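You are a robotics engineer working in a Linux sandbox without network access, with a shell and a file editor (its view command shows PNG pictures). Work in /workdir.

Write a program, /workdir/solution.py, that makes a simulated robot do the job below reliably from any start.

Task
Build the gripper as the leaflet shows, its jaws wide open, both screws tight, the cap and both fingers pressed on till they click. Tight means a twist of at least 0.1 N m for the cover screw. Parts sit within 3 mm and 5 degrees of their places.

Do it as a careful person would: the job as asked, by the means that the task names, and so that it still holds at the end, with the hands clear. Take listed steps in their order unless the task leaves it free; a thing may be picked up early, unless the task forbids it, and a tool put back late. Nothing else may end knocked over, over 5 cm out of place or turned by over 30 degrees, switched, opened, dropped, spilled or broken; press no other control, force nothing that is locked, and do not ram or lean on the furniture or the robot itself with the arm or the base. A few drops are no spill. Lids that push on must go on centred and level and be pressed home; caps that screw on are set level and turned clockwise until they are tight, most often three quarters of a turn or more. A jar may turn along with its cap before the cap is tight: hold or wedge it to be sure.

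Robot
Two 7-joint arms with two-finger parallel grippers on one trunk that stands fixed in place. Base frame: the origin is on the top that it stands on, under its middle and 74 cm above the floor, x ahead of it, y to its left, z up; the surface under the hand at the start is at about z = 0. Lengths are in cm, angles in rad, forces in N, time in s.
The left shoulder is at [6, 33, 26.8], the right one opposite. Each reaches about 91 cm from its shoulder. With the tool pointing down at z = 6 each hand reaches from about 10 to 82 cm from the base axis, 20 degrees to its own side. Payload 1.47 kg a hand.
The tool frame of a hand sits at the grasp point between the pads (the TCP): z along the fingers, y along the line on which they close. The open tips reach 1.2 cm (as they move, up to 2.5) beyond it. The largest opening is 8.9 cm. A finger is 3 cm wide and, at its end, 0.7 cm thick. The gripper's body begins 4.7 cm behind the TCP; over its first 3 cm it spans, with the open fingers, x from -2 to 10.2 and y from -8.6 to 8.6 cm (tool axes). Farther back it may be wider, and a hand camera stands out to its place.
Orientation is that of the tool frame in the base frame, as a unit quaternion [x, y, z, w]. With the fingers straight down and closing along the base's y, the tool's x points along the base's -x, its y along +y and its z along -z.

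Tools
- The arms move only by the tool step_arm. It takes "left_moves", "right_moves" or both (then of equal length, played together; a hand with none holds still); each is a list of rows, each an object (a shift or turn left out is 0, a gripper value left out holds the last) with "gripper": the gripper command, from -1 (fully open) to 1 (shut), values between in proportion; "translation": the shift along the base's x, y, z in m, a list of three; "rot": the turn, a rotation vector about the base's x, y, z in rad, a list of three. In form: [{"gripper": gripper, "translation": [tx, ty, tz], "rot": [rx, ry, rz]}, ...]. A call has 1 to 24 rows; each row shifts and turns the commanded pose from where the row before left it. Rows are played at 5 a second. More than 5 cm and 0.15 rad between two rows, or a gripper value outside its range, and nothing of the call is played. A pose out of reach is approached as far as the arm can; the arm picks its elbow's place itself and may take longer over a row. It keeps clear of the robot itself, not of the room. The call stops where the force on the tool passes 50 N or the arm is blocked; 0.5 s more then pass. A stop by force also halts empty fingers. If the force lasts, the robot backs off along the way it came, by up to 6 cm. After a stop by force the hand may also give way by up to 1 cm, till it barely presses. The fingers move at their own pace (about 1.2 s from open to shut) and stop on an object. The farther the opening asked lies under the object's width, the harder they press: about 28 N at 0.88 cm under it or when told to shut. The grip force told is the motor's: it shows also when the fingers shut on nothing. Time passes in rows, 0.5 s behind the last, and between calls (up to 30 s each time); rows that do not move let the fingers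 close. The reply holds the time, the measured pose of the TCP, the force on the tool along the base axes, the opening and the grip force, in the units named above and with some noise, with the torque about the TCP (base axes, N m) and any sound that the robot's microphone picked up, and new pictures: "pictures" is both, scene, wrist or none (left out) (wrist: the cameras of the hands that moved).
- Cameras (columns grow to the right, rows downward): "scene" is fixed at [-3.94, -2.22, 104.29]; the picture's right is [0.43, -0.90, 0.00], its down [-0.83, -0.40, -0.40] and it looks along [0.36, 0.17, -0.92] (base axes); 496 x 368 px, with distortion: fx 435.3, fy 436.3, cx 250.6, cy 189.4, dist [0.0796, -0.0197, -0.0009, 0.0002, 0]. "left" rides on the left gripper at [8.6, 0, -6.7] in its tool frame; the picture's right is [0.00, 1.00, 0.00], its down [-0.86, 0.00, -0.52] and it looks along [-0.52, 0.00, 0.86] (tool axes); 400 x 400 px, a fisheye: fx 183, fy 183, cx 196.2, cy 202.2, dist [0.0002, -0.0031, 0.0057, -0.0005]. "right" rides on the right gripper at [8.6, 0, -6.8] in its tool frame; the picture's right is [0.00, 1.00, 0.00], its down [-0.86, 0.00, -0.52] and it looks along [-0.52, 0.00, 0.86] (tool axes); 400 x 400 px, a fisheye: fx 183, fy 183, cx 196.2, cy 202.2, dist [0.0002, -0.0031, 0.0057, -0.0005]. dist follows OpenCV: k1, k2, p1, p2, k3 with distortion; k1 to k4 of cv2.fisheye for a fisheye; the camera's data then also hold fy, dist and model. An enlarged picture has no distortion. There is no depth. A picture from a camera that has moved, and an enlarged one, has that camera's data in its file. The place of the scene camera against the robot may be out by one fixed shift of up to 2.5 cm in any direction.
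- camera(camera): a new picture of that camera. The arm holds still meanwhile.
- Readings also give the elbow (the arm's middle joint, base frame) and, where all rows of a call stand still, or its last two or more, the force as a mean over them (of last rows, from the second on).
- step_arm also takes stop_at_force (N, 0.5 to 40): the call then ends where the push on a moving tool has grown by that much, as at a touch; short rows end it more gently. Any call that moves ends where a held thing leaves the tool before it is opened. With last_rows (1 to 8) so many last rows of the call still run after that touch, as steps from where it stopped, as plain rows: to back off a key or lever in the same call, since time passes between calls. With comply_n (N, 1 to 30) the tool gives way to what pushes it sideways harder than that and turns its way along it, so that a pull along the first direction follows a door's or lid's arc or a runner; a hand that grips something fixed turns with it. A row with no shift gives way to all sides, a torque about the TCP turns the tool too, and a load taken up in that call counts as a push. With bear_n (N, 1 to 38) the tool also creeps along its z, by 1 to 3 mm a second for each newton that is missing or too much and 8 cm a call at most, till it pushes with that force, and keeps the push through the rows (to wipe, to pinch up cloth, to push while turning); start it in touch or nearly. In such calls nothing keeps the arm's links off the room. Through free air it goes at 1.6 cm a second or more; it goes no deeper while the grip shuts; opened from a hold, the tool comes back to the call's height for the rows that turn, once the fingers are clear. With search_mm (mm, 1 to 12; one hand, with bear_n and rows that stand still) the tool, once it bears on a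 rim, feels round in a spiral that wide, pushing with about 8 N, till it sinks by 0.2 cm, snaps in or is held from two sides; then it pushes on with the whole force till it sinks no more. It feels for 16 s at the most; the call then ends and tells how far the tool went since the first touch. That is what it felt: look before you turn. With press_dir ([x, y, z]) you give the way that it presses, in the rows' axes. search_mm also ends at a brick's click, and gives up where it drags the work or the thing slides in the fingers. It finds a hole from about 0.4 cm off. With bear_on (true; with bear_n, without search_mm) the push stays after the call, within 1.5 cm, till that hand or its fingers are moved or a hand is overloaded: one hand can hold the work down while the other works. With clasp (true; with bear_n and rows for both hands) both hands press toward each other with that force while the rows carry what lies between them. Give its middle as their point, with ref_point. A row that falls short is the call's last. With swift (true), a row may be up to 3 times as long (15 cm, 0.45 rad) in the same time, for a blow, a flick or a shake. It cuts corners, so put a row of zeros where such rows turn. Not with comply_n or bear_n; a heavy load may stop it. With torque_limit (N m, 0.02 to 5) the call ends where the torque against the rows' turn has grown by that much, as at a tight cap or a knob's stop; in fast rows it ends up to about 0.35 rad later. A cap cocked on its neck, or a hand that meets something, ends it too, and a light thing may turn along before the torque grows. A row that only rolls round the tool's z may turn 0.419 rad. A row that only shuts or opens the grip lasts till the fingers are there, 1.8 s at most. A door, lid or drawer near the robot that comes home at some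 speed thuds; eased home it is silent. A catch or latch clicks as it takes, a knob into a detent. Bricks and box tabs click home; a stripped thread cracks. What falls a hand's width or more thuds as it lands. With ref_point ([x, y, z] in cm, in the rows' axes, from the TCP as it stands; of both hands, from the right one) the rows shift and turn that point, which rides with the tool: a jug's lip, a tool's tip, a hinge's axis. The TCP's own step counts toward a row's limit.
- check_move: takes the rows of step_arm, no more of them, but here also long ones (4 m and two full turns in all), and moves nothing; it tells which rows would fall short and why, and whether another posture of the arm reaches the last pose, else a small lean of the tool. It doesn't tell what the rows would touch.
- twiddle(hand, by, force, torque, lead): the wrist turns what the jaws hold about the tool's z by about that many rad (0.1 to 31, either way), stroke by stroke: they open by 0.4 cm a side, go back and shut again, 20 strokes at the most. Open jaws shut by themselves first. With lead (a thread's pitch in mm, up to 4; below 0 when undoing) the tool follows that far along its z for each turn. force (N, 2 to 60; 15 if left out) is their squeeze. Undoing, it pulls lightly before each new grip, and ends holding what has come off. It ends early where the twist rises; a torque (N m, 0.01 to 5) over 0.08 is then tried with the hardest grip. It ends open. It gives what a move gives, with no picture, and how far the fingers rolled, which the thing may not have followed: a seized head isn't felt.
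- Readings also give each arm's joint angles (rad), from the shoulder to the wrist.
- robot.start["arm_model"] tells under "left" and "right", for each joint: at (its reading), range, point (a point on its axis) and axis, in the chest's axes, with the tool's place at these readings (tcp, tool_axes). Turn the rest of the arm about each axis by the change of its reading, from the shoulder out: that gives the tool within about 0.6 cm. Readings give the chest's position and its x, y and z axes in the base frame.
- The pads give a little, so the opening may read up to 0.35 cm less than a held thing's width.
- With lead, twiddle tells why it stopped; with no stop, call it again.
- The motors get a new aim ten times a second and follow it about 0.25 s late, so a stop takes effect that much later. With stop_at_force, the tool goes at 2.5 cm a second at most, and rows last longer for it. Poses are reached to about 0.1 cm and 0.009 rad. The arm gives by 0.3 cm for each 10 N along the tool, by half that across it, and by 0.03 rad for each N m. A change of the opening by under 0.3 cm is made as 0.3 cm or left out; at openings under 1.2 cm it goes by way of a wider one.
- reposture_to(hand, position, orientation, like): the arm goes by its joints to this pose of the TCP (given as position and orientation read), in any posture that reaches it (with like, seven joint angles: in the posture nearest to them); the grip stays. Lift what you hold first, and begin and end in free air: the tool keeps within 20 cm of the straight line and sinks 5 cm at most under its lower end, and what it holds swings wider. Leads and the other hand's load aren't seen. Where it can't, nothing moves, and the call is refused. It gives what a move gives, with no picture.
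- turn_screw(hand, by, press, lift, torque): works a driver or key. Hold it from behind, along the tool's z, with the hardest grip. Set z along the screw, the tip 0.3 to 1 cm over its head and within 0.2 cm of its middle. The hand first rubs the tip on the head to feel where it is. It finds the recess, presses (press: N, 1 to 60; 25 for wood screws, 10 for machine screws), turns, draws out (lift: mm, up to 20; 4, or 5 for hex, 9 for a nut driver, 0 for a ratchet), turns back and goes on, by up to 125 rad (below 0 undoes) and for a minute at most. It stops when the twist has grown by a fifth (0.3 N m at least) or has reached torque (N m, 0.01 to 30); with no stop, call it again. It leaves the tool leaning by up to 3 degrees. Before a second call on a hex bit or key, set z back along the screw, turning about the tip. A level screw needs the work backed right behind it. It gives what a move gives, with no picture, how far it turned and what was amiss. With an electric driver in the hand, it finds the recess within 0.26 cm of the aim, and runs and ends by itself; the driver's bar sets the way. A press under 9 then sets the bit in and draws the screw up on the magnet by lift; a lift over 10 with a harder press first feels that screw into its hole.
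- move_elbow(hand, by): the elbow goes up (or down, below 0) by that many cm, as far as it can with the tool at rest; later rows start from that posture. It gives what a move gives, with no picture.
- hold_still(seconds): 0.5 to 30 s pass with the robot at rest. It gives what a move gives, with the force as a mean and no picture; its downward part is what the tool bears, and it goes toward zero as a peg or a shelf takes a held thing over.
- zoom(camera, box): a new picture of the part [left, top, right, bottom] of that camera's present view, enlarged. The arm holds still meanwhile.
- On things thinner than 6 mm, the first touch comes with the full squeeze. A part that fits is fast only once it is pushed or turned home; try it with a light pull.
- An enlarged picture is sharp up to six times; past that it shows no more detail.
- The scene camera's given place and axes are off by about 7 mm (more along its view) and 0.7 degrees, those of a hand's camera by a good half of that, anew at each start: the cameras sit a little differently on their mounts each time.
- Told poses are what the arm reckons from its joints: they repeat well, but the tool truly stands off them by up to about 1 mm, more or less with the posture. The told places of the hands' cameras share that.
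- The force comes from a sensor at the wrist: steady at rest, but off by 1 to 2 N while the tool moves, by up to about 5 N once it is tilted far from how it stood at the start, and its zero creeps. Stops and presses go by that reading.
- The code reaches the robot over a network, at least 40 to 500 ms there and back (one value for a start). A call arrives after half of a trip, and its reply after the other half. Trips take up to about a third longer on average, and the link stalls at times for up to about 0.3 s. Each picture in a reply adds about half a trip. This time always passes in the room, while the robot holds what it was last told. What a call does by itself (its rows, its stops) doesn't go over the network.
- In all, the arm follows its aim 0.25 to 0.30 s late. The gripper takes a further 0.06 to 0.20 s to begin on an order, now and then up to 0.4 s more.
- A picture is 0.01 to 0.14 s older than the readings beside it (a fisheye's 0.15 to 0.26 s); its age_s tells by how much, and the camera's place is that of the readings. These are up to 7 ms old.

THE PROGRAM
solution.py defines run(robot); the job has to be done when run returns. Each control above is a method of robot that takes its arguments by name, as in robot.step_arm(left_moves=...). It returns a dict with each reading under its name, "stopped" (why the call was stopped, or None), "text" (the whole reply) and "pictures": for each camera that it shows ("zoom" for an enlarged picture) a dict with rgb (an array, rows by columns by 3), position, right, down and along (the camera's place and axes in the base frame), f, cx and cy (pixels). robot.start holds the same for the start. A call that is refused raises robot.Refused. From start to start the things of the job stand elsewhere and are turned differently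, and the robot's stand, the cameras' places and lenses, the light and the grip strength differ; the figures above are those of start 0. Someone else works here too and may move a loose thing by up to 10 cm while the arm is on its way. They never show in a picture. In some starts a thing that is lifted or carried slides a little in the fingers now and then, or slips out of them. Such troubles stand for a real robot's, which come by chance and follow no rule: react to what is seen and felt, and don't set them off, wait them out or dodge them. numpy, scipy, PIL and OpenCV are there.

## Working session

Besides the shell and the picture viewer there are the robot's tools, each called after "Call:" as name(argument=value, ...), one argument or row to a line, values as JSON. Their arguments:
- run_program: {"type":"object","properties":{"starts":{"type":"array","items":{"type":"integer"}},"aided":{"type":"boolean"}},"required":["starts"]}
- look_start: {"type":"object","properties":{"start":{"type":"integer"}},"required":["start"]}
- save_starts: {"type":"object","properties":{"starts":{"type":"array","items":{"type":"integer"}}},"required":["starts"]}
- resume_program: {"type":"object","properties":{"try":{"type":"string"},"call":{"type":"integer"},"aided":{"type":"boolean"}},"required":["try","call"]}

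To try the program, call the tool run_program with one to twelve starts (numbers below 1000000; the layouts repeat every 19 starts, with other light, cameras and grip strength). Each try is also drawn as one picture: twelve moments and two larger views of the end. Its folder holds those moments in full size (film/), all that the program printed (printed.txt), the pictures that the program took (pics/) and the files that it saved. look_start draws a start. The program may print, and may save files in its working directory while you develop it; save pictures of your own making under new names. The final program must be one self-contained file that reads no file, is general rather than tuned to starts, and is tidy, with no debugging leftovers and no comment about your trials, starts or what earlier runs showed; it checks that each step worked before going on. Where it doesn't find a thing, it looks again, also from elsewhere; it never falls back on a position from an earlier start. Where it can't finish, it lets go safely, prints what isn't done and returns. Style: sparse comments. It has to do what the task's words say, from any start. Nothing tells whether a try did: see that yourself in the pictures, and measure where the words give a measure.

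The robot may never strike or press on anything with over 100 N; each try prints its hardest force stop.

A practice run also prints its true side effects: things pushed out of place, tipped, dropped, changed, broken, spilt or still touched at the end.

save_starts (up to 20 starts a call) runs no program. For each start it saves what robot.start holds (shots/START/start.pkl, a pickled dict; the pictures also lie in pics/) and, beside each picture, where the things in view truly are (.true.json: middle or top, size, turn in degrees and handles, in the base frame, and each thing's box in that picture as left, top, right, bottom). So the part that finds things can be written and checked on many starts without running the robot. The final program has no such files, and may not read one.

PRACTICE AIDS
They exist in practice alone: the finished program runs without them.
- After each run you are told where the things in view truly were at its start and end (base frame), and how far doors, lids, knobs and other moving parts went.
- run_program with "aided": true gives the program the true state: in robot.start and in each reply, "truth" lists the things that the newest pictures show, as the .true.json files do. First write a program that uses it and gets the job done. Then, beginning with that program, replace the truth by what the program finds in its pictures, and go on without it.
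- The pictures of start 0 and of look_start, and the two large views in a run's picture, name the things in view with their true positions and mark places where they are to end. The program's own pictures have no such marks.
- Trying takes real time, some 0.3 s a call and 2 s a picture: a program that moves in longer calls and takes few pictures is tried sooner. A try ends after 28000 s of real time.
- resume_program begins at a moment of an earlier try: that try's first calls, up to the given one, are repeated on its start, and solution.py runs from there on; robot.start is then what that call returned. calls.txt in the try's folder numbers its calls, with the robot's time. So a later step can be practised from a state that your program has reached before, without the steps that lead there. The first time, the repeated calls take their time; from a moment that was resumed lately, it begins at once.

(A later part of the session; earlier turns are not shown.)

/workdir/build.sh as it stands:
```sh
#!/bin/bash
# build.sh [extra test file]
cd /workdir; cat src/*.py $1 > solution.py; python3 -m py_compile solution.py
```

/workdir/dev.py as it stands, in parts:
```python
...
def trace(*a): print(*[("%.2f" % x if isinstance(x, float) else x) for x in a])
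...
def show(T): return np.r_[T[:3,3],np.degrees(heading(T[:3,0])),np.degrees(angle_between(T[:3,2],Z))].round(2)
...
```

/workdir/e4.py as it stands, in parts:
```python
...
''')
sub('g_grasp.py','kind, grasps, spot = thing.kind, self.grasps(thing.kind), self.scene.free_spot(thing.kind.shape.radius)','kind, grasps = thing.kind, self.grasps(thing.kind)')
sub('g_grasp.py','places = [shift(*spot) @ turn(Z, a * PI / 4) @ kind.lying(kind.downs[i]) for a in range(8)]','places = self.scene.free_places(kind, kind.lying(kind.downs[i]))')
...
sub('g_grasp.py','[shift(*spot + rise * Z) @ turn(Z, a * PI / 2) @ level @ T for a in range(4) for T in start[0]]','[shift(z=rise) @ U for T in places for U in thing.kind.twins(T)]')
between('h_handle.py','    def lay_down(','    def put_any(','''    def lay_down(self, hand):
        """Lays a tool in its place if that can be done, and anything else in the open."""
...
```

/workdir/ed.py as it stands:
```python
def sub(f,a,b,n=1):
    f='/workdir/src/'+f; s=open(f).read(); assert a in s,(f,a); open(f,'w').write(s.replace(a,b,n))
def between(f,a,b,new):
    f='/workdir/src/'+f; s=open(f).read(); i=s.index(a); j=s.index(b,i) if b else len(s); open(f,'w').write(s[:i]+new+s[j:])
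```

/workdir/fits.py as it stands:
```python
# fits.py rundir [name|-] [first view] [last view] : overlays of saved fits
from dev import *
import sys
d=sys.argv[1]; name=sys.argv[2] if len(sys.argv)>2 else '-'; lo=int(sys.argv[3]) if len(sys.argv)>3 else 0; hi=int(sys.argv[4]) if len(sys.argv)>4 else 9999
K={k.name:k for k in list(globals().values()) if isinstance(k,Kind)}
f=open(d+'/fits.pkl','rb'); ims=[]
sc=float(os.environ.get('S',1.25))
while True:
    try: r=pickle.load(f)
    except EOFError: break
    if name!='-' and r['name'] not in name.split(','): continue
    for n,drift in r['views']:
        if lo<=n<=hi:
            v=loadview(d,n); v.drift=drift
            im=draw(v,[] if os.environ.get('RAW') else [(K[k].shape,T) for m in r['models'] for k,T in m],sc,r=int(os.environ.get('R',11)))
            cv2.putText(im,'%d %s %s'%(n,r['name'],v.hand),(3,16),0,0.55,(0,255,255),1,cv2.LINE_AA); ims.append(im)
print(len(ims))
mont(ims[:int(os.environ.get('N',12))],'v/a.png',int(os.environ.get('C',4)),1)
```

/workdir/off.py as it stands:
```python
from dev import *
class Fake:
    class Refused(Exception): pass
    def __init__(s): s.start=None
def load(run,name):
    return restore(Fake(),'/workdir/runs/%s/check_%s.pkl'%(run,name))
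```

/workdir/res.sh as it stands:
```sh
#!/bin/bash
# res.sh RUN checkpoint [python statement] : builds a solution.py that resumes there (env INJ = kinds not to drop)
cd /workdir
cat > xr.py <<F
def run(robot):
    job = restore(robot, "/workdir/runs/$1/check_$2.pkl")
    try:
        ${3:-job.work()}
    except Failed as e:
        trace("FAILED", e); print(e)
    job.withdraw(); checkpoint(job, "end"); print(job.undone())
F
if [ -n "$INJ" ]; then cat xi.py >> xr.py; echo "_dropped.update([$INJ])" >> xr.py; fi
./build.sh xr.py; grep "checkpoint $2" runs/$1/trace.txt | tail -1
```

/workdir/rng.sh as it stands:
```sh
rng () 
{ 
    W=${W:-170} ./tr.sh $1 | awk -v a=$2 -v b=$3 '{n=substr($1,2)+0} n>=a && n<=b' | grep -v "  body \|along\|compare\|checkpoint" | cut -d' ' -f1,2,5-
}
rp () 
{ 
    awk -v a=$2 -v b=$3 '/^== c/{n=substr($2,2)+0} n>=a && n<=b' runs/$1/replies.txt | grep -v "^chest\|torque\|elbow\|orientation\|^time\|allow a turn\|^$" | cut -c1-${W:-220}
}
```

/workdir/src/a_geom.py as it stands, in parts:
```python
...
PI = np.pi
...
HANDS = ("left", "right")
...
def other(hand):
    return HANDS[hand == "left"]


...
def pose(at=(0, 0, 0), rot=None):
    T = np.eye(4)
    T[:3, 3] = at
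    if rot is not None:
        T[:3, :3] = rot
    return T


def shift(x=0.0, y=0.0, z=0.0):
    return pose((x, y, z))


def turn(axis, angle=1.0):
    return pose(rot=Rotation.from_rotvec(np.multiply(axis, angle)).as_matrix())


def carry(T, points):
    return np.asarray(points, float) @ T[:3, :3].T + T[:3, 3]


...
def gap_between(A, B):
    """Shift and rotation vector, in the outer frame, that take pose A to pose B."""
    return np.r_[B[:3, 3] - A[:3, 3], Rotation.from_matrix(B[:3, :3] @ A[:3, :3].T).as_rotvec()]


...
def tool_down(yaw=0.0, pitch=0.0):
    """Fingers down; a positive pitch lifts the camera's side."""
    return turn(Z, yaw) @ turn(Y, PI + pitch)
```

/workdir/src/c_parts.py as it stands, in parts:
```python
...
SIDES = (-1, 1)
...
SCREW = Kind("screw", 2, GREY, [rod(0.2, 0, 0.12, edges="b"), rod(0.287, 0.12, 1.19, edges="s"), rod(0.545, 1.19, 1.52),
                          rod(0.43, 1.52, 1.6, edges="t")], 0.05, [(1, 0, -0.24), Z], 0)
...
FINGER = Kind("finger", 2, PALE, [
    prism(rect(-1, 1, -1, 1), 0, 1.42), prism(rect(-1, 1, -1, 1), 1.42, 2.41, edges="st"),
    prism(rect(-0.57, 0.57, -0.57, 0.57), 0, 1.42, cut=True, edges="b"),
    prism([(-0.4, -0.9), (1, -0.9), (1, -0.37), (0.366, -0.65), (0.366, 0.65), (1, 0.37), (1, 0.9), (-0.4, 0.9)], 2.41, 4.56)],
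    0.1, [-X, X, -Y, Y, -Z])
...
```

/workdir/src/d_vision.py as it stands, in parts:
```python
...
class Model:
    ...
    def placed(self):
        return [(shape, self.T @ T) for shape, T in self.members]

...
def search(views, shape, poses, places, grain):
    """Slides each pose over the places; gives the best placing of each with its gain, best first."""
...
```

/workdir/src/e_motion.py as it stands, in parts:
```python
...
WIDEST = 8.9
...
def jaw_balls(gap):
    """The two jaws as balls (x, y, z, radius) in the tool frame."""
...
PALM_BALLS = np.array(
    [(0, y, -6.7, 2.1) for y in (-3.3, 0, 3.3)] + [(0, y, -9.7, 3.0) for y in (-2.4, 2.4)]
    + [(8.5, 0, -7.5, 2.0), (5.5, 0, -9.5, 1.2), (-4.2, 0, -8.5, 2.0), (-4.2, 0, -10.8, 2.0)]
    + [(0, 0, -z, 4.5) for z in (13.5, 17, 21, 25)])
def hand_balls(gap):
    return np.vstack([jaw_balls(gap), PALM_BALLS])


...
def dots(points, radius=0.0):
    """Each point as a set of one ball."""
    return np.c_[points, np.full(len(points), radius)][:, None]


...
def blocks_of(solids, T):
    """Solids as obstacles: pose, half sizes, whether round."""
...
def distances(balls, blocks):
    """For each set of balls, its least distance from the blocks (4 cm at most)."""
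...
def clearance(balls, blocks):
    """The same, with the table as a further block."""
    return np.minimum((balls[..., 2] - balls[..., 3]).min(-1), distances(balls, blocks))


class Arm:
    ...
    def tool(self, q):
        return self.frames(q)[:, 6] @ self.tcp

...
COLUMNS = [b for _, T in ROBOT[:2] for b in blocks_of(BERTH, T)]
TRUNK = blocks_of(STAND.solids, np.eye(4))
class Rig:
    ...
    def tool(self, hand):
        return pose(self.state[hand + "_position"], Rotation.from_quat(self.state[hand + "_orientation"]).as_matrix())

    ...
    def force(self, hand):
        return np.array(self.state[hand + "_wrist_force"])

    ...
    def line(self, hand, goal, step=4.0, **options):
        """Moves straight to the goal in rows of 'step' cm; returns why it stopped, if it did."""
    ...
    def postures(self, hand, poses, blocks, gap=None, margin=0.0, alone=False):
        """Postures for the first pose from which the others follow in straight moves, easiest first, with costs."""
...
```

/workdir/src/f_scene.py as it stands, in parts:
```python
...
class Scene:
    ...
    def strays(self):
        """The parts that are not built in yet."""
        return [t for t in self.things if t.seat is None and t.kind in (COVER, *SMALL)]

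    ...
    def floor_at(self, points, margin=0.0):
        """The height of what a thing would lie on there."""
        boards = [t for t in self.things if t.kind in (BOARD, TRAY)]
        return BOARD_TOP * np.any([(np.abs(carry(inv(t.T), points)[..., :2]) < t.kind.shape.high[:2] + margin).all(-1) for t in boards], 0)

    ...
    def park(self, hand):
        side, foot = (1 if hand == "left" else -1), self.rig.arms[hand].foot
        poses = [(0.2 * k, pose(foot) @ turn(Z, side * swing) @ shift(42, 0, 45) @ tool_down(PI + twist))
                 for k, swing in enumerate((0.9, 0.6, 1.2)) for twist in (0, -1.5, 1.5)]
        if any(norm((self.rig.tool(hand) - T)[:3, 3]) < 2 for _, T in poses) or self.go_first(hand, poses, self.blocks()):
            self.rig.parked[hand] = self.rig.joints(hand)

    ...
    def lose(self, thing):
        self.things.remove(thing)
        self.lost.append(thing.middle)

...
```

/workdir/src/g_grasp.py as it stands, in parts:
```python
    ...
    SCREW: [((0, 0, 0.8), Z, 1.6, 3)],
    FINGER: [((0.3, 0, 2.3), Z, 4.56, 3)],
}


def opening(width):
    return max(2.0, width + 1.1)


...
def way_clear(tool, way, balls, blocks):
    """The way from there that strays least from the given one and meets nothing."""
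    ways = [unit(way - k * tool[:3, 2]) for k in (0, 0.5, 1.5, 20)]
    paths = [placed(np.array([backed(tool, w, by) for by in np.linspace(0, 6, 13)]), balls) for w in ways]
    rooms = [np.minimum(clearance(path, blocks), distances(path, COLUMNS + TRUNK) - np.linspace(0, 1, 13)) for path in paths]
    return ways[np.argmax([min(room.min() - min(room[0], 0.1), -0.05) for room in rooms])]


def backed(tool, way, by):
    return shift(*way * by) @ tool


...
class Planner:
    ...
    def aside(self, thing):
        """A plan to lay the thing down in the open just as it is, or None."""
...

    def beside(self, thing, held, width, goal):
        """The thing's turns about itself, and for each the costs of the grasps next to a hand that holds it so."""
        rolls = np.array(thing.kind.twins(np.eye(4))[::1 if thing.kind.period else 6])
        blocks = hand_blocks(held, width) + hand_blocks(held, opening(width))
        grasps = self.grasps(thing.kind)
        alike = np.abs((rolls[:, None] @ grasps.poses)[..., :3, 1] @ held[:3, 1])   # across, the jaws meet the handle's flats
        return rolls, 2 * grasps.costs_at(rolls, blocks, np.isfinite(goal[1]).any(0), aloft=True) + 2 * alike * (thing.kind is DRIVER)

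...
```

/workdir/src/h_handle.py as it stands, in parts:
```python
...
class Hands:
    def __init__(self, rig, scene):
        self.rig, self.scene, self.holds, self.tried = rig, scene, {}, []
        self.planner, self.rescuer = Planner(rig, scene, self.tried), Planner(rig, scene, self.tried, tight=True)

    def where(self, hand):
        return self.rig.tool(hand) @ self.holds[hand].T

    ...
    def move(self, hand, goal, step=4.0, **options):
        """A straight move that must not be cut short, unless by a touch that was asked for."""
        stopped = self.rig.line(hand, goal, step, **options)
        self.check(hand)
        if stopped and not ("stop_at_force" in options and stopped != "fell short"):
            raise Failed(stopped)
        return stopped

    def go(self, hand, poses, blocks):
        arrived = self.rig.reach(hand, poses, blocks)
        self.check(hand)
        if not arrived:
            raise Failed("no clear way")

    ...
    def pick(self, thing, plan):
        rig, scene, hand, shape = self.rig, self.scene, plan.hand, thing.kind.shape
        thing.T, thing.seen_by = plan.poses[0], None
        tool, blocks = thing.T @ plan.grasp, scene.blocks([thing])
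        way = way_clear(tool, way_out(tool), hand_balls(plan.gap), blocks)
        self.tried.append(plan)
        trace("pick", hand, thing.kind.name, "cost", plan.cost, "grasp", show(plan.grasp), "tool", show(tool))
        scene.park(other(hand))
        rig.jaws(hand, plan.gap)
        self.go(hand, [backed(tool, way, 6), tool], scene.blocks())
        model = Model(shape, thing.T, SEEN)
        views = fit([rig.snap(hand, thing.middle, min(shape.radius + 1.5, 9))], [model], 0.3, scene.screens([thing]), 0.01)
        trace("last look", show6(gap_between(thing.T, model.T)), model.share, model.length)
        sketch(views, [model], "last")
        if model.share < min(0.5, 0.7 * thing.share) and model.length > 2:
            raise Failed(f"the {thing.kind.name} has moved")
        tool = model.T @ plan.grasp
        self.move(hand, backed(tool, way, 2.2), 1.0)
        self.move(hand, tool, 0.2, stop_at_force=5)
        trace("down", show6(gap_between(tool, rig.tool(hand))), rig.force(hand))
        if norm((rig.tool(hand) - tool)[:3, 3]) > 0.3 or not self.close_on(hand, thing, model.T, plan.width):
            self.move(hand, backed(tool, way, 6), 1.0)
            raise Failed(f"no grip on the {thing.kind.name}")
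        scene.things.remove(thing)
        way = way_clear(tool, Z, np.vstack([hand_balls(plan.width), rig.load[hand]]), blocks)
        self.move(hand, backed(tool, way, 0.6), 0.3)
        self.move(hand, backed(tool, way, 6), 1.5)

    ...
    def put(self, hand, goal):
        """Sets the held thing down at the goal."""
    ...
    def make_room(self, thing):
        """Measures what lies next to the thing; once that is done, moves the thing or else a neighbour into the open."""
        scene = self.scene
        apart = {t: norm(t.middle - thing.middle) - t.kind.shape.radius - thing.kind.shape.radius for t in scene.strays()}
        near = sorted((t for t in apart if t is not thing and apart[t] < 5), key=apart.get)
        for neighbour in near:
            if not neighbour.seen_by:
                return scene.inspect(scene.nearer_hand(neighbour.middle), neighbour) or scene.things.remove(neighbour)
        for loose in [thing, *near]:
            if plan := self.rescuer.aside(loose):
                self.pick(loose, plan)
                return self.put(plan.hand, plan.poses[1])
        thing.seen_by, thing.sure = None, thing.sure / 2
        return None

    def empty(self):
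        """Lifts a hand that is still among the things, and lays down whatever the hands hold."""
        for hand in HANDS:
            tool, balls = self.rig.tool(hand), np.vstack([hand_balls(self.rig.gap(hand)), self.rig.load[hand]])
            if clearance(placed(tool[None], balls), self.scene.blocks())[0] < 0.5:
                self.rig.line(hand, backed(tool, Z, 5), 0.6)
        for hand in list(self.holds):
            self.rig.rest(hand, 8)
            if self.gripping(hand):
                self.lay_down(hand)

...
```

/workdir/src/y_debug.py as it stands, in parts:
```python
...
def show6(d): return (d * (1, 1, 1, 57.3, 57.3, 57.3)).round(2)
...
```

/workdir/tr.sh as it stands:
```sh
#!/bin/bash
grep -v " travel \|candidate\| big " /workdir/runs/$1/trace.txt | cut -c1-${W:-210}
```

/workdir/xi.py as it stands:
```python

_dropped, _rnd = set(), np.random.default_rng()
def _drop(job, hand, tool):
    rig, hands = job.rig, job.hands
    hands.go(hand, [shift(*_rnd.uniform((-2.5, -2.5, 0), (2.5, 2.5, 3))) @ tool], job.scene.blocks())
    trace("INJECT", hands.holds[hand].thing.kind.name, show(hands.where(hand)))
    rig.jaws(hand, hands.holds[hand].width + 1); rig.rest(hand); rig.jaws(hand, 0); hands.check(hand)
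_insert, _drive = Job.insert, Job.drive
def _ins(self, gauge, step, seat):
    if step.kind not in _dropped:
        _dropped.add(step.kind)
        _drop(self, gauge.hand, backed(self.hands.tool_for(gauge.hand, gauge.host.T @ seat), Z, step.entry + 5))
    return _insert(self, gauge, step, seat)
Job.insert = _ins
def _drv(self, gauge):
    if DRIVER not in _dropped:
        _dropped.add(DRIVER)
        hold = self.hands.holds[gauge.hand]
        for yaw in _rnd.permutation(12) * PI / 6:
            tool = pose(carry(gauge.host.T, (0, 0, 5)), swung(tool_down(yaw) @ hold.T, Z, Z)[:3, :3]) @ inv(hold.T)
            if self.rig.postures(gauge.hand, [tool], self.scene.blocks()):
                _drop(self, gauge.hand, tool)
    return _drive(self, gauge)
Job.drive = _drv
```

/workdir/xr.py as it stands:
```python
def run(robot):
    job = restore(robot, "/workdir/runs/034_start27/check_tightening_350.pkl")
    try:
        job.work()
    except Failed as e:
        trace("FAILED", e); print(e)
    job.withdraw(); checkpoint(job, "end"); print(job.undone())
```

```bash
cd /workdir && python3 - <<'E'
from ed import *
between('g_grasp.py','    def beside(self','    def beside(self','''    def shoving(self, thing):
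        """A hand, its pose behind the thing and the way to push that toward the open with the shut jaws; or None."""
        rig, blocks, n = self.rig, self.scene.blocks([thing]), 3000
        walls, own, jaws = blocks + COLUMNS + TRUNK, blocks_of(thing.kind.bulk, thing.T), jaw_balls(0)
        ways, hinges = (np.c_[np.cos(a), np.sin(a), 0 * a] for a in rig.random.uniform(-PI, PI, (2, n)))
        leans = rig.random.uniform(0, 0.8, n)
        tools = np.array([turn(*tilt) @ tool_down(yaw) for *tilt, yaw in zip(hinges, leans, rig.random.uniform(-PI, PI, n))])
        tips = placed(tools, jaws)
        under = tips[..., 2] - tips[..., 3]
        toes = np.where((under < under.min(1, keepdims=True) + 0.4)[..., None], tips[..., :3], np.nan)
        tools[:, :3, 3] = (thing.middle - np.nanmean(toes, 1)) * (1, 1, 0) + np.outer(thing.lowest + 0.15 - under.min(1), Z)
        for _ in range(24):
            tools[:, :3, 3] -= 0.25 * ways * (distances(placed(tools, jaws), own) < 0.3)[:, None]
        breadth = np.nanstd((toes * np.cross(Z, ways)[:, None]).sum(-1), 1)
        gain = 2 * breadth - 2 * leans ** 2 + distances(dots(thing.middle + SHOVE * ways + 3 * Z, 6), walls)
        hull = np.c_[carry(thing.T, thing.kind.shape.hull) + 0.3 * Z, np.zeros(len(thing.kind.shape.hull))]
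        for by in np.linspace(0, SHOVE, 5):
            moves = np.array([shift(*by * way) for way in ways])
            room = np.minimum(clearance(placed(moves @ tools, jaws), walls), clearance(placed(moves @ tools, PALM_BALLS), walls) - 0.5)
            gain[np.minimum(room, distances(placed(moves, hull), walls) + 9 * (by == 0)) < 0.1] = -np.inf
        trace("shoving", np.isfinite(gain).sum(), gain.max())
        for i, hand in itertools.product(np.argsort(-gain)[:25], sorted(HANDS, key=lambda h: h != thing.seen_by)):
            poses = [backed(tools[i], way_clear(tools[i], Z, hand_balls(0), blocks + own), 6), tools[i], backed(tools[i], ways[i], SHOVE)]
            if np.isfinite(gain[i]) and rig.postures(hand, poses, blocks, 0, alone=True):
                trace("  shove", hand, show(tools[i]), ways[i], "lean", leans[i], "breadth", breadth[i], gain[i])
                return hand, poses
        return None

''')
sub('g_grasp.py','''def opening(width):''','''SHOVE = 7.0


def opening(width):''')
sub('g_grasp.py','''    FINGER: [((0.3, 0, 2.3), Z, 4.56, 3)],
}


SHOVE''','''    FINGER: [((0.3, 0, 2.3), Z, 4.56, 3)],
}
SHOVE''')
E
./build.sh; cat > t40.py <<'E'
from off import *
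import time
job=load('043_start36','screw_293')
sc=job.scene
t=[t for t in sc.strays() if t.kind is SCREW][0]
print(show(t.T),t.lowest,t.seen_by)
for k in range(4):
    t0=time.time(); r=job.hands.planner.shoving(t); print(time.time()-t0, r and (r[0],[show(p) for p in r[1]]))
E
rm -f trace.txt; python3 t40.py; cat trace.txt; cat dev.py | head -20
```

```text
[  12.78  -41.45    0.33 -147.62   76.47] 0.08333415314642956 None
shoving 123 4.33
  shove right [ 10.81 -41.18   2.42  38.97 136.59] [ 0.803 -0.595 -0.   ] lean 0.76 breadth 1.02 4.33
3.9349021911621094 ('right', [array([ 13.38, -44.22,   6.91,  38.97, 136.59]), array([ 10.81, -41.18,   2.42,  38.97, 136.59]), array([ 16.44, -45.35,   2.42,  38.97, 136.59])])
shoving 125 4.23
  shove right [  11.01  -41.18    2.44 -159.9   135.36] [ 0.672 -0.74  -0.   ] lean 0.78 breadth 0.91 4.23
3.785496234893799 ('right', [array([  12.18,  -45.08,    6.85, -159.9 ,  135.36]), array([  11.01,  -41.18,    2.44, -159.9 ,  135.36]), array([  15.72,  -46.36,    2.44, -159.9 ,  135.36])])
shoving 132 4.40
  shove right [  12.09  -40.8     2.4  -136.26  135.96] [ 0.399 -0.917 -0.   ] lean 0.77 breadth 0.99 4.40
3.639885425567627 ('right', [array([  13.98,  -42.71,    7.76, -136.26,  135.96]), array([  12.09,  -40.8 ,    2.4 , -136.26,  135.96]), array([  14.89,  -47.22,    2.4 , -136.26,  135.96])])
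shoving 133 4.65
  shove right [ 12.   -40.98   2.58  36.97 138.34] [ 0.396 -0.918 -0.   ] lean 0.73 breadth 1.06 4.65
3.938359260559082 ('right', [array([ 12.69, -42.2 ,   8.41,  36.97, 138.34]), array([ 12.  , -40.98,   2.58,  36.97, 138.34]), array([ 14.77, -47.4 ,   2.58,  36.97, 138.34])])
import glob,pickle,os,json
for _f in sorted(glob.glob('/workdir/src/*.py')):
    exec(compile(open(_f).read(),_f,'exec'))
from mt import mont
np.set_printoptions(precision=3,suppress=True,linewidth=170)
def draw(view,items,scale=2,gam=0.7,screens=(),r=14):
    im=cv2.resize(view.rgb[...,::-1],None,fx=scale,fy=scale,interpolation=cv2.INTER_CUBIC)
    im=(255*(im/255.)**gam).astype(np.uint8)
    pts,tan,_=Model(list(items),np.eye(4),[1]*6).outline(view,list(screens)) if items else ([],0,0)
    if not len(pts): return im
    px,n=view.normals(pts,tan)
    miss,st,_=view.nearest_edges(px,n,0.8,2.0)
    for p,m,s in zip(px,miss,st):
        q=((p+0.5)*scale-0.5)*16
        cv2.circle(im,(int(q[0]),int(q[1])),r,(0,255,0) if s>0.5 and abs(m)<1.3 else (255,0,255),-1,cv2.LINE_AA,4)
    return im
def trace(*a): print(*[("%.2f" % x if isinstance(x, float) else x) for x in a])
def loadview(d,n,mount=None):
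    m=pickle.load(open(f'{d}/views/{n:03d}.pkl','rb')); T=m['told']
    v=View(dict(rgb=cv2.imread(f'{d}/views/{n:03d}.jpg')[...,::-1].copy(),f=m['f'],cx=m['centre'][0],cy=m['centre'][1],position=T[:3,3],right=T[:3,0],down=T[:3,1],along=T[:3,2]),m['mount'] if mount is None else mount[m['hand']])cat: trace.txt: No such file or directory
```

```bash
cd /workdir && python3 - <<'E'
from ed import *
between('h_handle.py','        for loose in [thing, *near]:','    def empty(self)','''        remedies = [(self.lay_aside, thing), (self.shove, thing)][::next(self.order)] + [(self.lay_aside, t) for t in near]
        if not any(remedy(t) for remedy, t in remedies):
            thing.seen_by, thing.sure = None, thing.sure / 2
        return None

    def lay_aside(self, thing):
        if plan := self.rescuer.aside(thing):
            self.pick(thing, plan)
            self.put(plan.hand, plan.poses[1])
        return plan

    def shove(self, thing):
        """Pushes the thing toward the open, if there is room for that."""
        rig, scene = self.rig, self.scene
        if plan := self.planner.shoving(thing):
            hand, (above, behind, ahead) = plan
            scene.park(other(hand))
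            rig.jaws(hand, 0)
            self.go(hand, [above, behind, ahead], scene.blocks())
            self.move(hand, pose((above + 2 * behind)[:3, 3] / 3, behind[:3, :3]), 1.0)
            self.move(hand, backed(behind, Z, -0.3), 0.12, stop_at_force=3)
            trace("  shove down", show6(gap_between(behind, rig.tool(hand))), rig.force(hand))
            self.move(hand, backed(rig.tool(hand), Z, 0.15))
            scene.lose(thing)
            rig.line(hand, shift(*(ahead - behind)[:3, 3]) @ rig.aim[hand], 0.3, stop_at_force=8)
            trace("  shoved", show6(gap_between(behind, rig.tool(hand))), rig.force(hand))
            self.move(hand, backed(rig.aim[hand], Z, 6), 1.0)
            rig.jaws(hand, WIDEST)
        return plan

''')
sub('h_handle.py','''self.holds, self.tried = rig, scene, {}, []''','''self.holds, self.tried, self.order = rig, scene, {}, [], itertools.cycle(SIDES)''')
E
./res.sh 043_start36 screw_293
```

```text
c293 v104 t409 cpu70 checkpoint screw_293
```

```bash
cd /workdir && ./res.sh 043_start36 screw_293 "job.hands.make_room(job.scene.seek(SCREW)); t=job.scene.seek(SCREW); trace('after', show(t.T)); job.build_in(STEPS[3])"
```

```text
c293 v104 t409 cpu70 checkpoint screw_293
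```

Call:
resume_program(
  try="043_start36",
  call=293,
)

```text
start 36: the program ran to its end; ended at 469 s after 38 calls; force stops 0; side effects: none; picture: runs/044_start36/film.png
truly, at the start (base frame, cm): gripper body middle [32.1, 3.2, 4.4], turned -95.0 degrees; toothed slide middle [27.2, 33.1, 2.6], turned -92.0 degrees; red finger pad middle [46.4, 36.4, 2.5], turned 108.0 degrees; toothed slide middle [22.0, -8.9, 1.7], turned 101.0 degrees; red finger pad middle [29.7, 17.6, 2.5], turned 175.0 degrees; brass pinion middle [29.7, -8.5, 1.3], turned 91.0 degrees; blue slotted cover middle [35.3, -23.5, 1.3], turned -90.0 degrees; flanged bush middle [42.4, -10.2, 0.8], turned -107.0 degrees; gripper finger middle [50.2, 34.8, 1.0], turned -5.0 degrees; gripper finger middle [37.4, 19.8, 1.9], turned -55.0 degrees; yellow shaft cap middle [36.5, -13.7, 1.2], turned 66.0 degrees; cover screw middle [12.2, -41.8, 0.4], turned 79.0 degrees; cover screw middle [19.1, -16.5, 0.4], turned -140.0 degrees; cross screwdriver middle [44.3, -26.5, 2.4], turned -90.0 degrees; cover board middle [36.8, -26.5, 0.9], turned -90.0 degrees; gripper leaflet middle [62.5, 1.4, 13.3], turned -92.0 degrees
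truly, at the end (base frame, cm): gripper body middle [32.1, 3.2, 4.4], turned -95.0 degrees; toothed slide middle [31.9, 1.4, 6.7], turned 85.0 degrees; red finger pad middle [46.4, 36.4, 2.5], turned 108.0 degrees; toothed slide middle [32.3, 5.0, 6.7], turned -96.0 degrees; red finger pad middle [29.7, 17.6, 2.5], turned 175.0 degrees; brass pinion middle [32.1, 3.2, 6.3], turned -95.0 degrees; blue slotted cover middle [32.1, 3.2, 6.5], turned -96.0 degrees; flanged bush middle [42.4, -10.2, 0.8], turned -107.0 degrees; gripper finger middle [50.2, 34.8, 1.0], turned -5.0 degrees; gripper finger middle [37.4, 19.8, 1.9], turned -55.0 degrees; yellow shaft cap middle [36.5, -13.7, 1.2], turned 66.0 degrees; cover screw middle [12.4, -42.3, 0.4], turned -4.0 degrees; cover screw middle [31.5, -2.8, 6.9], turned -72.0 degrees
the screw has moved
['1 x screw not built in', '1 x bush not built in', '1 x cap not built in', '2 x finger not built in', '2 x pad not built in', 'a screw not made fast', 'jaws not seen to be wide open']
```

```bash
cd /workdir && cut -c1-230 runs/044_start36/trace.txt; . ./rng.sh; rp 044_start36 303 312 | grep -v "^left" | head -70
```

```text
c299 v107 t413 cpu1 identify screw 0.74/10.8 0.74/10.9 0.38/1.1
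c299 v107 t413 cpu1 inspect right screw 3 [  12.69  -41.39    0.19 -139.95   75.35] True [  12.7   -41.39    0.21 -147.     76.47] low -0.04 0.73 0.66
c299 v107 t413 cpu5 shoving 117 4.25
c299 v107 t413 cpu5   shove right [  11.95  -40.59    2.26 -149.28  136.16] [ 0.28 -0.96 -0.  ] lean 0.77 breadth 1.02 4.25
c304 v107 t429 cpu5   reply step_arm {'stopped': "stopped in row 19 (right hand): touch"}
c304 v107 t429 cpu5   shove down [-0.   -0.12 -0.15 -0.09  0.09 -0.12] [0.3 0.4 0.9]
c306 v107 t431 cpu5   reply step_arm {'stopped': "stopped in row 5 (right hand): touch"}
c306 v107 t431 cpu5   shoved [ 0.24 -0.92  0.07 -0.09  0.09 -0.12] [-0.2  0.1  1.5]
c315 v109 t443 cpu6 candidate screw [ 12.41 -42.29   0.31] 0.63
c315 v109 t443 cpu6 candidate screw [ -4.46 -30.1    0.43] 0.18
c321 v112 t448 cpu7 identify screw 0.71/10.7 0.72/10.8 0.37/0.9 0.71/10.6
c321 v112 t448 cpu7 inspect right screw 3 [  12.97  -41.71    0.29 -145.17   75.63] True [  12.97  -41.71    0.3  -137.26   76.46] low 0.05 0.71 0.67
c321 v112 t448 cpu7 after [  12.97  -41.71    0.3  -137.26   76.46]
c321 v112 t448 cpu11 pick right screw cost 6.99 grasp [ -1.68   0.     3.39 180.   165.  ] tool [ 10.84 -43.67   2.73  42.74 118.54]
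c327 v113 t462 cpu11 last look [-0.17 -0.18 -0.01 -0.01  0.01  0.76] 0.50 10.16
c327 v113 t462 cpu11 FAILED the screw has moved
c331 v113 t469 cpu11 checkpoint end_331
== c303 step_arm {'right_moves': "4 x {'translation': [-0.0034, 0.0058, -0.0074], 'rot': [0.0, 0.0, 0.0]}"}
right_position: [12.58, -41.77, 3.74]
right_wrist_force: [0.6, 0.2, 0.6]
right_finger_gap: 0.0
right_finger_force: 22.5
right_joint angles: [-0.977, -0.058, -0.012, 2.85, 0.037, 1.114, 1.587]
== c304 step_arm {'right_moves': "19 x {'translation': [-0.0004, 0.0006, -0.0009], 'rot': [0.0, 0.0, 0.0]}", 'stop_at_force': 3}
right_position: [11.95, -40.71, 2.11]
right_wrist_force: [0.3, 0.4, 0.9]
right_finger_gap: 0.0
right_finger_force: 22.7
right_joint angles: [-0.974, -0.014, -0.014, 2.89, 0.04, 1.03, 1.585]
stopped in row 19 (right hand): the force on the tool changed by as much as was asked; the commanded pose now lies on the row's line, as far along as the tool got
== c305 step_arm {'right_moves': "1 x {'translation': [-0.0006, -0.0003, 0.0016], 'rot': [-0.0015, 0.0016, -0.0021]}"}
right_position: [11.95, -40.7, 2.24]
right_wrist_force: [0.4, 0.1, 0.5]
right_finger_gap: 0.0
right_finger_force: 22.5
right_joint angles: [-0.974, -0.023, -0.014, 2.89, 0.04, 1.037, 1.585]
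== c306 step_arm {'right_moves': "24 x {'translation': [0.0008, -0.0028, 0.0], 'rot': [0.0, 0.0, 0.0]}", 'stop_at_force': 8}
right_position: [12.19, -41.51, 2.33]
right_wrist_force: [-0.2, 0.1, 1.5]
right_finger_gap: 0.0
right_finger_force: 22.2
right_joint angles: [-0.976, -0.003, -0.021, 2.864, 0.031, 1.047, 1.581]
stopped in row 5 (right hand): the force on the tool changed by as much as was asked; the commanded pose now lies on the row's line, as far along as the tool got
== c307 step_arm {'right_moves': "6 x {'translation': [0.0, 0.0, 0.01], 'rot': [0.0, 0.0, 0.0]}"}
right_position: [12.14, -41.53, 8.24]
right_wrist_force: [0.6, 0.3, 0.5]
right_finger_gap: 0.0
right_finger_force: 22.6
right_joint angles: [-0.974, -0.264, -0.03, 2.852, 0.021, 1.314, 1.593]
== c308 step_arm {'right_moves': "1 x {'gripper': -1.0}"}
right_position: [12.18, -41.56, 8.21]
right_wrist_force: [1.7, -1.6, -0.5]
right_mean force: [1.35, -1.06, -0.49]
right_finger_gap: 8.88
right_finger_force: 0.1
right_joint angles: [-0.972, -0.253, -0.03, 2.847, 0.021, 1.314, 1.595]
right_position: [13.9, -42.31, 36.25]
right_wrist_force: [0.4, 0.2, 0.2]
right_finger_gap: 8.83
right_finger_force: 0.1
right_joint angles: [-0.887, -0.958, 0.112, 2.34, -0.056, 2.021, 2.644]
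== c310 zoom {'camera': 'right', 'box': [137, 116, 257, 236]}
right_position: [13.9, -42.35, 41.25]
right_wrist_force: [0.4, 0.3, 0.5]
right_finger_gap: 8.83
right_finger_force: 0.1
right_joint angles: [-0.902, -0.88, 0.112, 2.154, -0.068, 2.129, 2.621]
right_position: [13.34, -46.15, 35.92]
right_wrist_force: [0.2, 0.2, 0.6]
right_finger_gap: 8.83
right_finger_force: 0.0
right_joint angles: [-0.904, -0.949, -0.021, 2.351, -0.08, 1.913, 1.515]
```

```bash
cd /workdir && python3 fits.py runs/044_start36 - 110 113
```

```text
4
```

View /workdir/v/a.png

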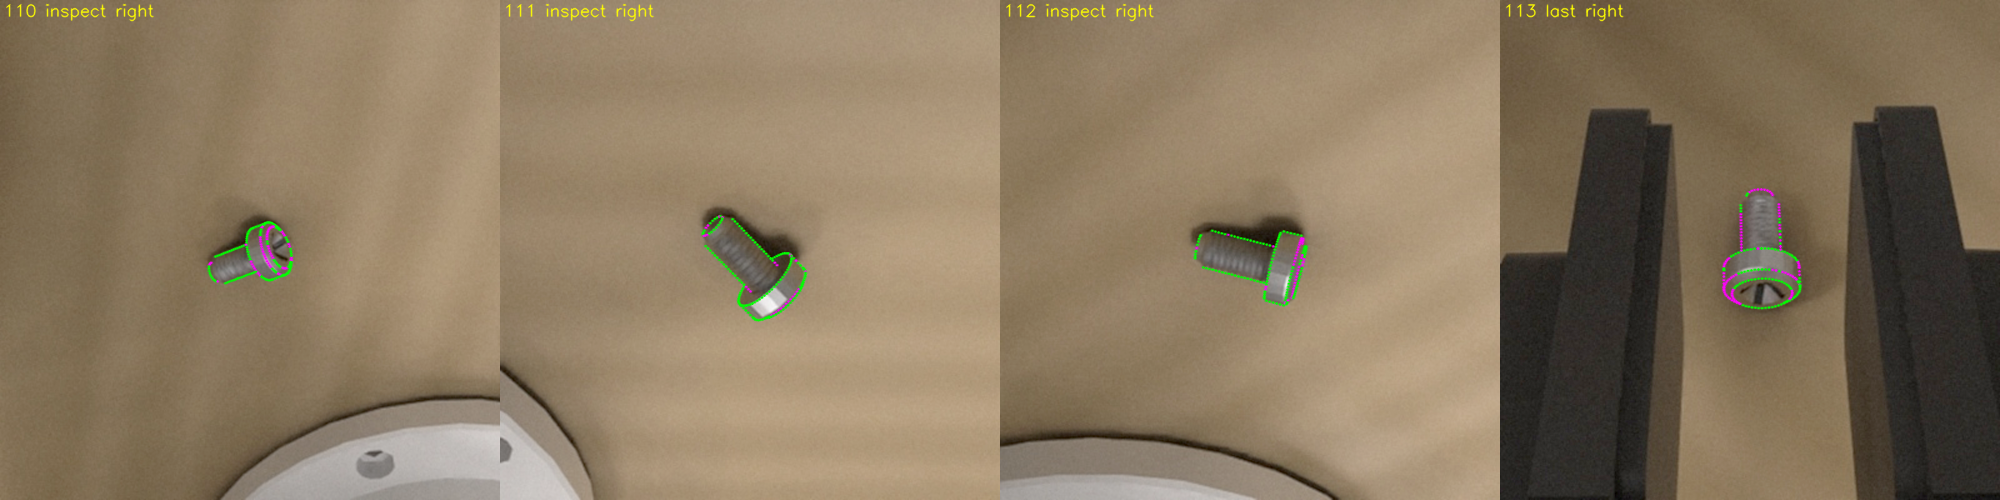

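```bash
cd /workdir && python3 - <<'E'
import glob,re,collections
rows=[]
for f in sorted(glob.glob('runs/0[234]*/trace.txt')):
    L=open(f).read().split('\n'); kind=None
    for i,l in enumerate(L):
        m=re.search(r'pick \w+ (\w+)',l)
        if m: kind=m.group(1)
        if 'last look' in l:
            sh,le=map(float,l.split(']')[1].split())
            nxt=[x for x in L[i+1:i+6] if 'RETRY' in x or 'closed' in x or 'FAILED' in x]
            if sh<0.6: rows.append((sh,kind,le,f.split('/')[1],l.split('look')[1].split(']')[0], ' '.join(nxt[0].split()[4:9]) if nxt else ''))
for r in sorted(rows): print(*r)
E
```

```text
0.01 slide 75.31 043_start47  [ 0.16 -0.08 -0.01  0.03 -0.    1.95 RETRY the slide has moved
0.1 slide 62.71 027_start15  [-0.   -0.13 -0.01  0.01 -0.06  0.33 RETRY the slide has moved
0.38 screw 8.61 038_start31  [ 0.05 -0.01 -0.   -0.    0.01  0.79 closed right screw gap 1.09
0.42 screw 8.56 027_start24  [-0.03  0.05 -0.    0.   -0.02  0.59 RETRY the screw has moved
0.43 screw 8.61 034_start31  [-0.02 -0.01  0.   -0.02  0.01  0.19 closed right screw gap 1.09
0.44 screw 8.71 027_start15  [-0.02 -0.    0.    0.01 -0.   -0.21 RETRY the screw has moved
0.44 screw 8.76 027_start15  [ 0.04 -0.06 -0.    0.    0.   -0.88 RETRY the screw has moved
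0.44 screw 10.06 027_start15  [-0.02  0.   -0.    0.01 -0.   -0.47 RETRY the screw has moved
0.45 screw 8.61 043_start50  [-0.1  -0.03  0.   -0.03  0.01  0.59 RETRY the screw has moved
0.45 screw 10.06 027_start15  [-0.05  0.01 -0.    0.01  0.   -0.95 RETRY the screw has moved
0.47 screw 10.06 043_start18  [-0.19 -0.08 -0.01  0.01 -0.    0.54 closed right screw gap 1.04
0.48 screw 8.41 027_start22  [-0.03 -0.01 -0.    0.    0.   -0.15 RETRY the screw has moved
0.48 screw 10.36 034_start29  [-0.01  0.02  0.   -0.   -0.    0.03 closed right screw gap 1.08
0.5 screw 9.71 043_start47  [-0.07  0.01 -0.    0.    0.   -0.71 closed right screw gap 1.08
0.5 screw 9.76 034_start29  [-0.04  0.01 -0.    0.    0.01 -0.48 closed right screw gap 1.08
0.5 screw 9.86 029_start38  [-0.02  0.02 -0.    0.    0.   -0.13 closed left screw gap 1.09
0.5 screw 10.16 044_start36  [-0.17 -0.18 -0.01 -0.01  0.01  0.76 FAILED the screw has moved
0.51 screw 8.76 027_start22  [-0.03  0.04  0.    0.   -0.    0.06 closed right screw gap 1.08
0.52 screw 8.61 027_start26  [-0.02  0.    0.   -0.02  0.01  0.41 closed left screw gap 1.07
0.52 screw 9.81 043_start57  [-0.01  0.04 -0.   -0.   -0.   -0.04 closed left screw gap 1.09
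0.52 screw 9.86 021_start0  [ 0.01 -0.01 -0.    0.01  0.01  0.42 closed right screw gap 1.07
0.53 screw 8.61 043_start50  [ 0.02 -0.    0.   -0.05  0.02  0.13 closed right screw gap 1.04
0.53 screw 9.86 027_start15  [ 0.01 -0.04 -0.   -0.01  0.    0.13 closed right screw gap 1.04
0.53 screw 9.86 043_start33  [-0.    0.05 -0.   -0.01  0.01  0.52 closed left screw gap 1.08
0.53 screw 9.86 043_start57  [-0.02 -0.06 -0.   -0.   -0.   -0.14 closed left screw gap 1.09
0.54 screw 8.66 027_start16  [ 0.01  0.   -0.01 -0.03 -0.   -0.2  closed right screw gap 1.04
0.54 screw 9.41 027_start15  [-0.02  0.03  0.    0.01 -0.01  0.18 closed right screw gap 1.08
0.54 screw 9.86 034_start30  [ 0.01  0.01 -0.    0.01  0.02 -0.06 closed left screw gap 1.05
0.54 screw 9.86 043_start36  [-0.07  0.   -0.    0.01 -0.01  0.13 closed right screw gap 1.08
0.55 screw 9.76 034_start30  [ 0.05  0.02 -0.    0.01  0.01  0.85 closed right screw gap 1.09
0.55 screw 9.86 026_start9  [-0.02 -0.01 -0.   -0.01  0.01 -0.24 closed right screw gap 1.08
0.56 screw 9.86 034_start31  [-0.01  0.03 -0.   -0.   -0.   -0.4  closed left screw gap 1.09
0.57 pinion 51.41 027_start15  [-0.01  0.01  0.    0.03  0.15 -0.06 closed right pinion gap 1.20
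0.57 screw 9.76 034_start23  [-0.03 -0.01 -0.    0.01 -0.02 -0.72 closed right screw gap 1.08
0.57 screw 9.86 043_start33  [ 0.03  0.02 -0.    0.    0.01  0.46 closed left screw gap 1.08
0.58 screw 9.86 038_start31  [-0.05  0.02 -0.   -0.01  0.    0.09 closed left screw gap 1.09
0.58 screw 10.41 027_start24  [-0.03 -0.03  0.    0.02 -0.07  0.27 closed right screw gap 1.08
0.59 screw 8.71 031_start39  [0.04 0.07 0.01 0.02 0.   0.05 closed right screw gap 1.09
0.59 screw 9.81 027_start24  [ 0.08  0.   -0.    0.01  0.01  0.21 closed left screw gap 1.08
0.59 screw 9.81 034_start31  [-0.03  0.02 -0.    0.01 -0.   -1.01 closed right screw gap 1.09
```

```bash
cd /workdir && python3 - <<'E'
from ed import *
sub('h_handle.py','model.share < min(0.5, 0.7 * thing.share) and','model.share < thing.share / 2 and')
sub('g_grasp.py','''        gain = 2 * breadth - 2 * leans ** 2 + distances''','''        overhang = np.maximum(0, -(tools[:, :3, 2] * ways).sum(1) - 0.1)   # a face that leans over the thing wedges it
        gain = 2 * breadth - 2 * leans ** 2 - 12 * overhang + distances''')
sub('g_grasp.py','''"breadth", breadth[i], gain[i])''','''"breadth", breadth[i], "over", overhang[i], gain[i])''')
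E
./build.sh; python3 t40.py
```

```text
[  12.78  -41.45    0.33 -147.62   76.47] 0.08333415314642956 None
shoving 123 2.52
  shove right [ 13.51 -39.11   2.47 -75.51 138.75] [-0.173 -0.985 -0.   ] lean 0.72 breadth 0.58 over 0.00 2.52
4.316758632659912 ('right', [array([ 17.17, -38.05,   7.1 , -75.51, 138.75]), array([ 13.51, -39.11,   2.47, -75.51, 138.75]), array([ 12.3 , -46.  ,   2.47, -75.51, 138.75])])
shoving 125 1.01
  shove right [ 14.56 -39.42   2.56  82.26 135.95] [-0.408 -0.913 -0.   ] lean 0.77 breadth 0.35 over 0.00 1.01
4.253629446029663 ('right', [array([ 16.04, -39.42,   8.37,  82.26, 135.95]), array([ 14.56, -39.42,   2.56,  82.26, 135.95]), array([ 11.7 , -45.81,   2.56,  82.26, 135.95])])
shoving 132 2.83
  shove right [ 12.97 -39.64   2.51  88.24 141.32] [ 0.068 -0.998 -0.   ] lean 0.68 breadth 0.34 over 0.00 2.83
4.085698843002319 ('right', [array([ 16.58, -39.83,   7.3 ,  88.24, 141.32]), array([ 12.97, -39.64,   2.51,  88.24, 141.32]), array([ 13.45, -46.62,   2.51,  88.24, 141.32])])
shoving 133 1.73
  shove right [ 13.72 -39.64   2.68 -93.97 145.56] [-0.275 -0.961 -0.   ] lean 0.60 breadth 0.20 over 0.00 1.73
3.9648354053497314 ('right', [array([ 16.9 , -40.3 ,   7.71, -93.97, 145.56]), array([ 13.72, -39.64,   2.68, -93.97, 145.56]), array([ 11.79, -46.37,   2.68, -93.97, 145.56])])
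```

```bash
cd /workdir && python3 - <<'E'
from ed import *
between('g_grasp.py','    def shoving(self','    def beside(self','''    def shoving(self, thing):
        """A hand and its poses over, behind and beyond the thing, to push that toward the open with the shut jaws; or None."""
        rig, blocks, jaws = self.rig, self.scene.blocks([thing]), jaw_balls(0)
        walls, own, first = blocks + COLUMNS + TRUNK, blocks_of(thing.kind.bulk, thing.T), rig.random.uniform(0, 1)
        # The jaws lean sideways only: a face that leans over the thing wedges it against the table.
        choices = list(itertools.product(first + np.arange(24) * PI / 12, np.linspace(-0.75, 0.75, 13), np.arange(4) * PI / 2))
        ways = np.array([turn(Z, a)[:3, 0] for a, _, _ in choices])
        tools = np.array([turn(Z, a) @ turn(X, lean) @ tool_down(yaw) for a, lean, yaw in choices])
        tips = placed(tools, jaws)
        under = tips[..., 2] - tips[..., 3]
        toes = np.where((under < under.min(1, keepdims=True) + 0.4)[..., None], tips[..., :3], np.nan)
        tools[:, :3, 3] = (thing.middle - np.nanmean(toes, 1)) * (1, 1, 0) + np.outer(thing.lowest + 0.15 - under.min(1), Z)
        for _ in range(32):
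            tools[:, :3, 3] -= 0.25 * ways * (distances(placed(tools, jaws), own) < 0.4)[:, None]
        gain = distances(dots(thing.middle + SHOVE * ways + 3 * Z, 6), walls) + 2 * tools[:, 2, 2] ** 2
        gain += 2 * np.nanstd((toes * np.cross(Z, ways)[:, None]).sum(-1), 1)
        hull = dots(carry(thing.T, thing.kind.shape.hull) + 0.3 * Z)[:, 0]
        for by in np.linspace(0, SHOVE, 5):
            moves = np.array([shift(*by * way) for way in ways])
            rooms = (clearance(placed(moves @ tools, jaws), walls), clearance(placed(moves @ tools, PALM_BALLS), walls) - 0.5,
                     distances(placed(moves, hull), walls) + 9 * (by == 0))
            gain[np.min(rooms, axis=0) < 0.1] = -np.inf
        trace("shoving", np.isfinite(gain).sum(), gain.max())
        for i, hand in itertools.product(np.argsort(-gain)[:25], sorted(HANDS, key=lambda h: h != thing.seen_by)):
            poses = [backed(tools[i], way_clear(tools[i], Z, hand_balls(0), blocks + own), 6), tools[i], backed(tools[i], ways[i], SHOVE)]
            if np.isfinite(gain[i]) and rig.postures(hand, poses, blocks, 0, alone=True):
                trace("  shove", hand, show(tools[i]), ways[i], np.array(choices[i]), gain[i])
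                return hand, poses
        return None

''')
E
./build.sh; python3 t40.py;  ./res.sh 043_start36 screw_293 "job.hands.make_room(job.scene.seek(SCREW)); t=job.scene.seek(SCREW); trace('after', show(t.T)); job.build_in(STEPS[3])"
```

```text
[  12.78  -41.45    0.33 -147.62   76.47] 0.08333415314642956 None
shoving 81 4.40
  shove right [ 13.54 -39.55   2.4  -98.5  137.03] [-0.148 -0.989  0.   ] [ 4.564 -0.75   3.142] 4.40
2.016347885131836 ('right', [array([ 17.44, -40.13,   6.92, -98.5 , 137.03]), array([ 13.54, -39.55,   2.4 , -98.5 , 137.03]), array([ 12.5 , -46.47,   2.4 , -98.5 , 137.03])])
shoving 82 4.28
  shove right [ 12.32 -40.36   3.04   0.46 144.19] [ 0.008 -1.     0.   ] [ 4.72  -0.625  4.712] 4.28
1.9020700454711914 ('right', [array([ 15.7 , -40.33,   8.  ,   0.46, 144.19]), array([ 12.32, -40.36,   3.04,   0.46, 144.19]), array([ 12.38, -47.36,   3.04,   0.46, 144.19])])
shoving 83 4.17
  shove right [ 13.7  -39.66   2.4   77.35 137.03] [-0.219 -0.976  0.   ] [ 4.492 -0.75   0.   ] 4.17
1.8094813823699951 ('right', [array([ 16.27, -40.23,   7.79,  77.35, 137.03]), array([ 13.7 , -39.66,   2.4 ,  77.35, 137.03]), array([ 12.17, -46.49,   2.4 ,  77.35, 137.03])])
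shoving 84 4.30
  shove right [ 12.31 -40.36   3.04   0.95 144.19] [ 0.017 -1.     0.   ] [ 4.729 -0.625  4.712] 4.30
1.768951416015625 ('right', [array([ 15.68, -40.3 ,   8.  ,   0.95, 144.19]), array([ 12.31, -40.36,   3.04,   0.95, 144.19]), array([ 12.43, -47.36,   3.04,   0.95, 144.19])])
c293 v104 t409 cpu70 checkpoint screw_293
```

Call:
resume_program(
  try="043_start36",
  call=293,
)

```text
start 36: the program ran to its end; ended at 453 s after 24 calls; force stops 0; side effects: none; picture: runs/045_start36/film.png
truly, at the start (base frame, cm): gripper body middle [32.1, 3.2, 4.4], turned -95.0 degrees; toothed slide middle [27.2, 33.1, 2.6], turned -92.0 degrees; red finger pad middle [46.4, 36.4, 2.5], turned 108.0 degrees; toothed slide middle [22.0, -8.9, 1.7], turned 101.0 degrees; red finger pad middle [29.7, 17.6, 2.5], turned 175.0 degrees; brass pinion middle [29.7, -8.5, 1.3], turned 91.0 degrees; blue slotted cover middle [35.3, -23.5, 1.3], turned -90.0 degrees; flanged bush middle [42.4, -10.2, 0.8], turned -107.0 degrees; gripper finger middle [50.2, 34.8, 1.0], turned -5.0 degrees; gripper finger middle [37.4, 19.8, 1.9], turned -55.0 degrees; yellow shaft cap middle [36.5, -13.7, 1.2], turned 66.0 degrees; cover screw middle [12.2, -41.8, 0.4], turned 79.0 degrees; cover screw middle [19.1, -16.5, 0.4], turned -140.0 degrees; cross screwdriver middle [44.3, -26.5, 2.4], turned -90.0 degrees; cover board middle [36.8, -26.5, 0.9], turned -90.0 degrees; gripper leaflet middle [62.5, 1.4, 13.3], turned -92.0 degrees
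truly, at the end (base frame, cm): gripper body middle [32.1, 3.2, 4.4], turned -95.0 degrees; toothed slide middle [31.9, 1.4, 6.7], turned 85.0 degrees; red finger pad middle [46.4, 36.4, 2.5], turned 108.0 degrees; toothed slide middle [32.3, 5.0, 6.7], turned -96.0 degrees; red finger pad middle [29.7, 17.6, 2.5], turned 175.0 degrees; brass pinion middle [32.1, 3.2, 6.3], turned -95.0 degrees; blue slotted cover middle [32.1, 3.2, 6.5], turned -96.0 degrees; flanged bush middle [42.4, -10.2, 0.8], turned -107.0 degrees; gripper finger middle [50.2, 34.8, 1.0], turned -5.0 degrees; gripper finger middle [37.4, 19.8, 1.9], turned -55.0 degrees; yellow shaft cap middle [36.5, -13.7, 1.2], turned 66.0 degrees; cover screw middle [13.2, -45.5, 0.4], turned 12.0 degrees; cover screw middle [31.5, -2.8, 6.9], turned -72.0 degrees
no way to take the screw as it lay
['1 x screw not built in', '1 x bush not built in', '1 x cap not built in', '2 x finger not built in', '2 x pad not built in', 'a screw not made fast', 'jaws not seen to be wide open']
```

```bash
cd /workdir && cut -c1-230 runs/045_start36/trace.txt
```

```text
c299 v107 t413 cpu1 identify screw 0.75/11.2 0.75/11.2 0.37/1.1
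c299 v107 t413 cpu1 inspect right screw 3 [  12.71  -41.36    0.18 -142.25   75.26] True [  12.72  -41.36    0.2  -147.18   76.47] low -0.05 0.75 0.65
c299 v107 t413 cpu3 shoving 0 -inf
c307 v110 t424 cpu5 identify screw 0.71/10.3 0.70/10.1 0.37/0.9 0.50/4.6
c307 v110 t424 cpu5 inspect right screw 3 [  12.79  -41.42    0.29 -149.92   75.51] True [  12.8   -41.41    0.3  -147.91   76.45] low 0.05 0.70 0.67
c307 v110 t424 cpu5 after [  12.8   -41.41    0.3  -147.91   76.45]
c307 v110 t424 cpu12 shoving 84 4.25
c307 v110 t424 cpu12   shove right [ 12.34 -40.33   3.     0.46 144.19] [ 0.01 -1.    0.  ] [ 4.72 -0.62  4.71] 4.25
c311 v110 t440 cpu12   reply step_arm {'stopped': "stopped in row 19 (right hand): touch"}
c311 v110 t440 cpu12   shove down [ 0.12  0.02 -0.15 -0.08  0.08  0.05] [1.  0.  1.1]
c313 v110 t446 cpu12   shoved [ 0.18 -6.96 -0.03 -0.11  0.08 -0.06] [0.5 0.3 0.5]
c315 v110 t450 cpu12 FAILED no way to take the screw as it lay
c317 v110 t453 cpu12 checkpoint end_317
```

```bash
cd /workdir && python3 - <<'E'
from ed import *
sub('g_grasp.py','''np.outer(thing.lowest + 0.15 - under.min(1), Z)''','''np.outer(floor + 0.15 - under.min(1), Z)''')
sub('g_grasp.py','''        # The jaws lean sideways only''','''        floor = max(thing.lowest, self.scene.floor_at(thing.middle))
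        # The jaws lean sideways only''')
E
./build.sh; cp -r src src_bak8
```

```text
(no output)
```

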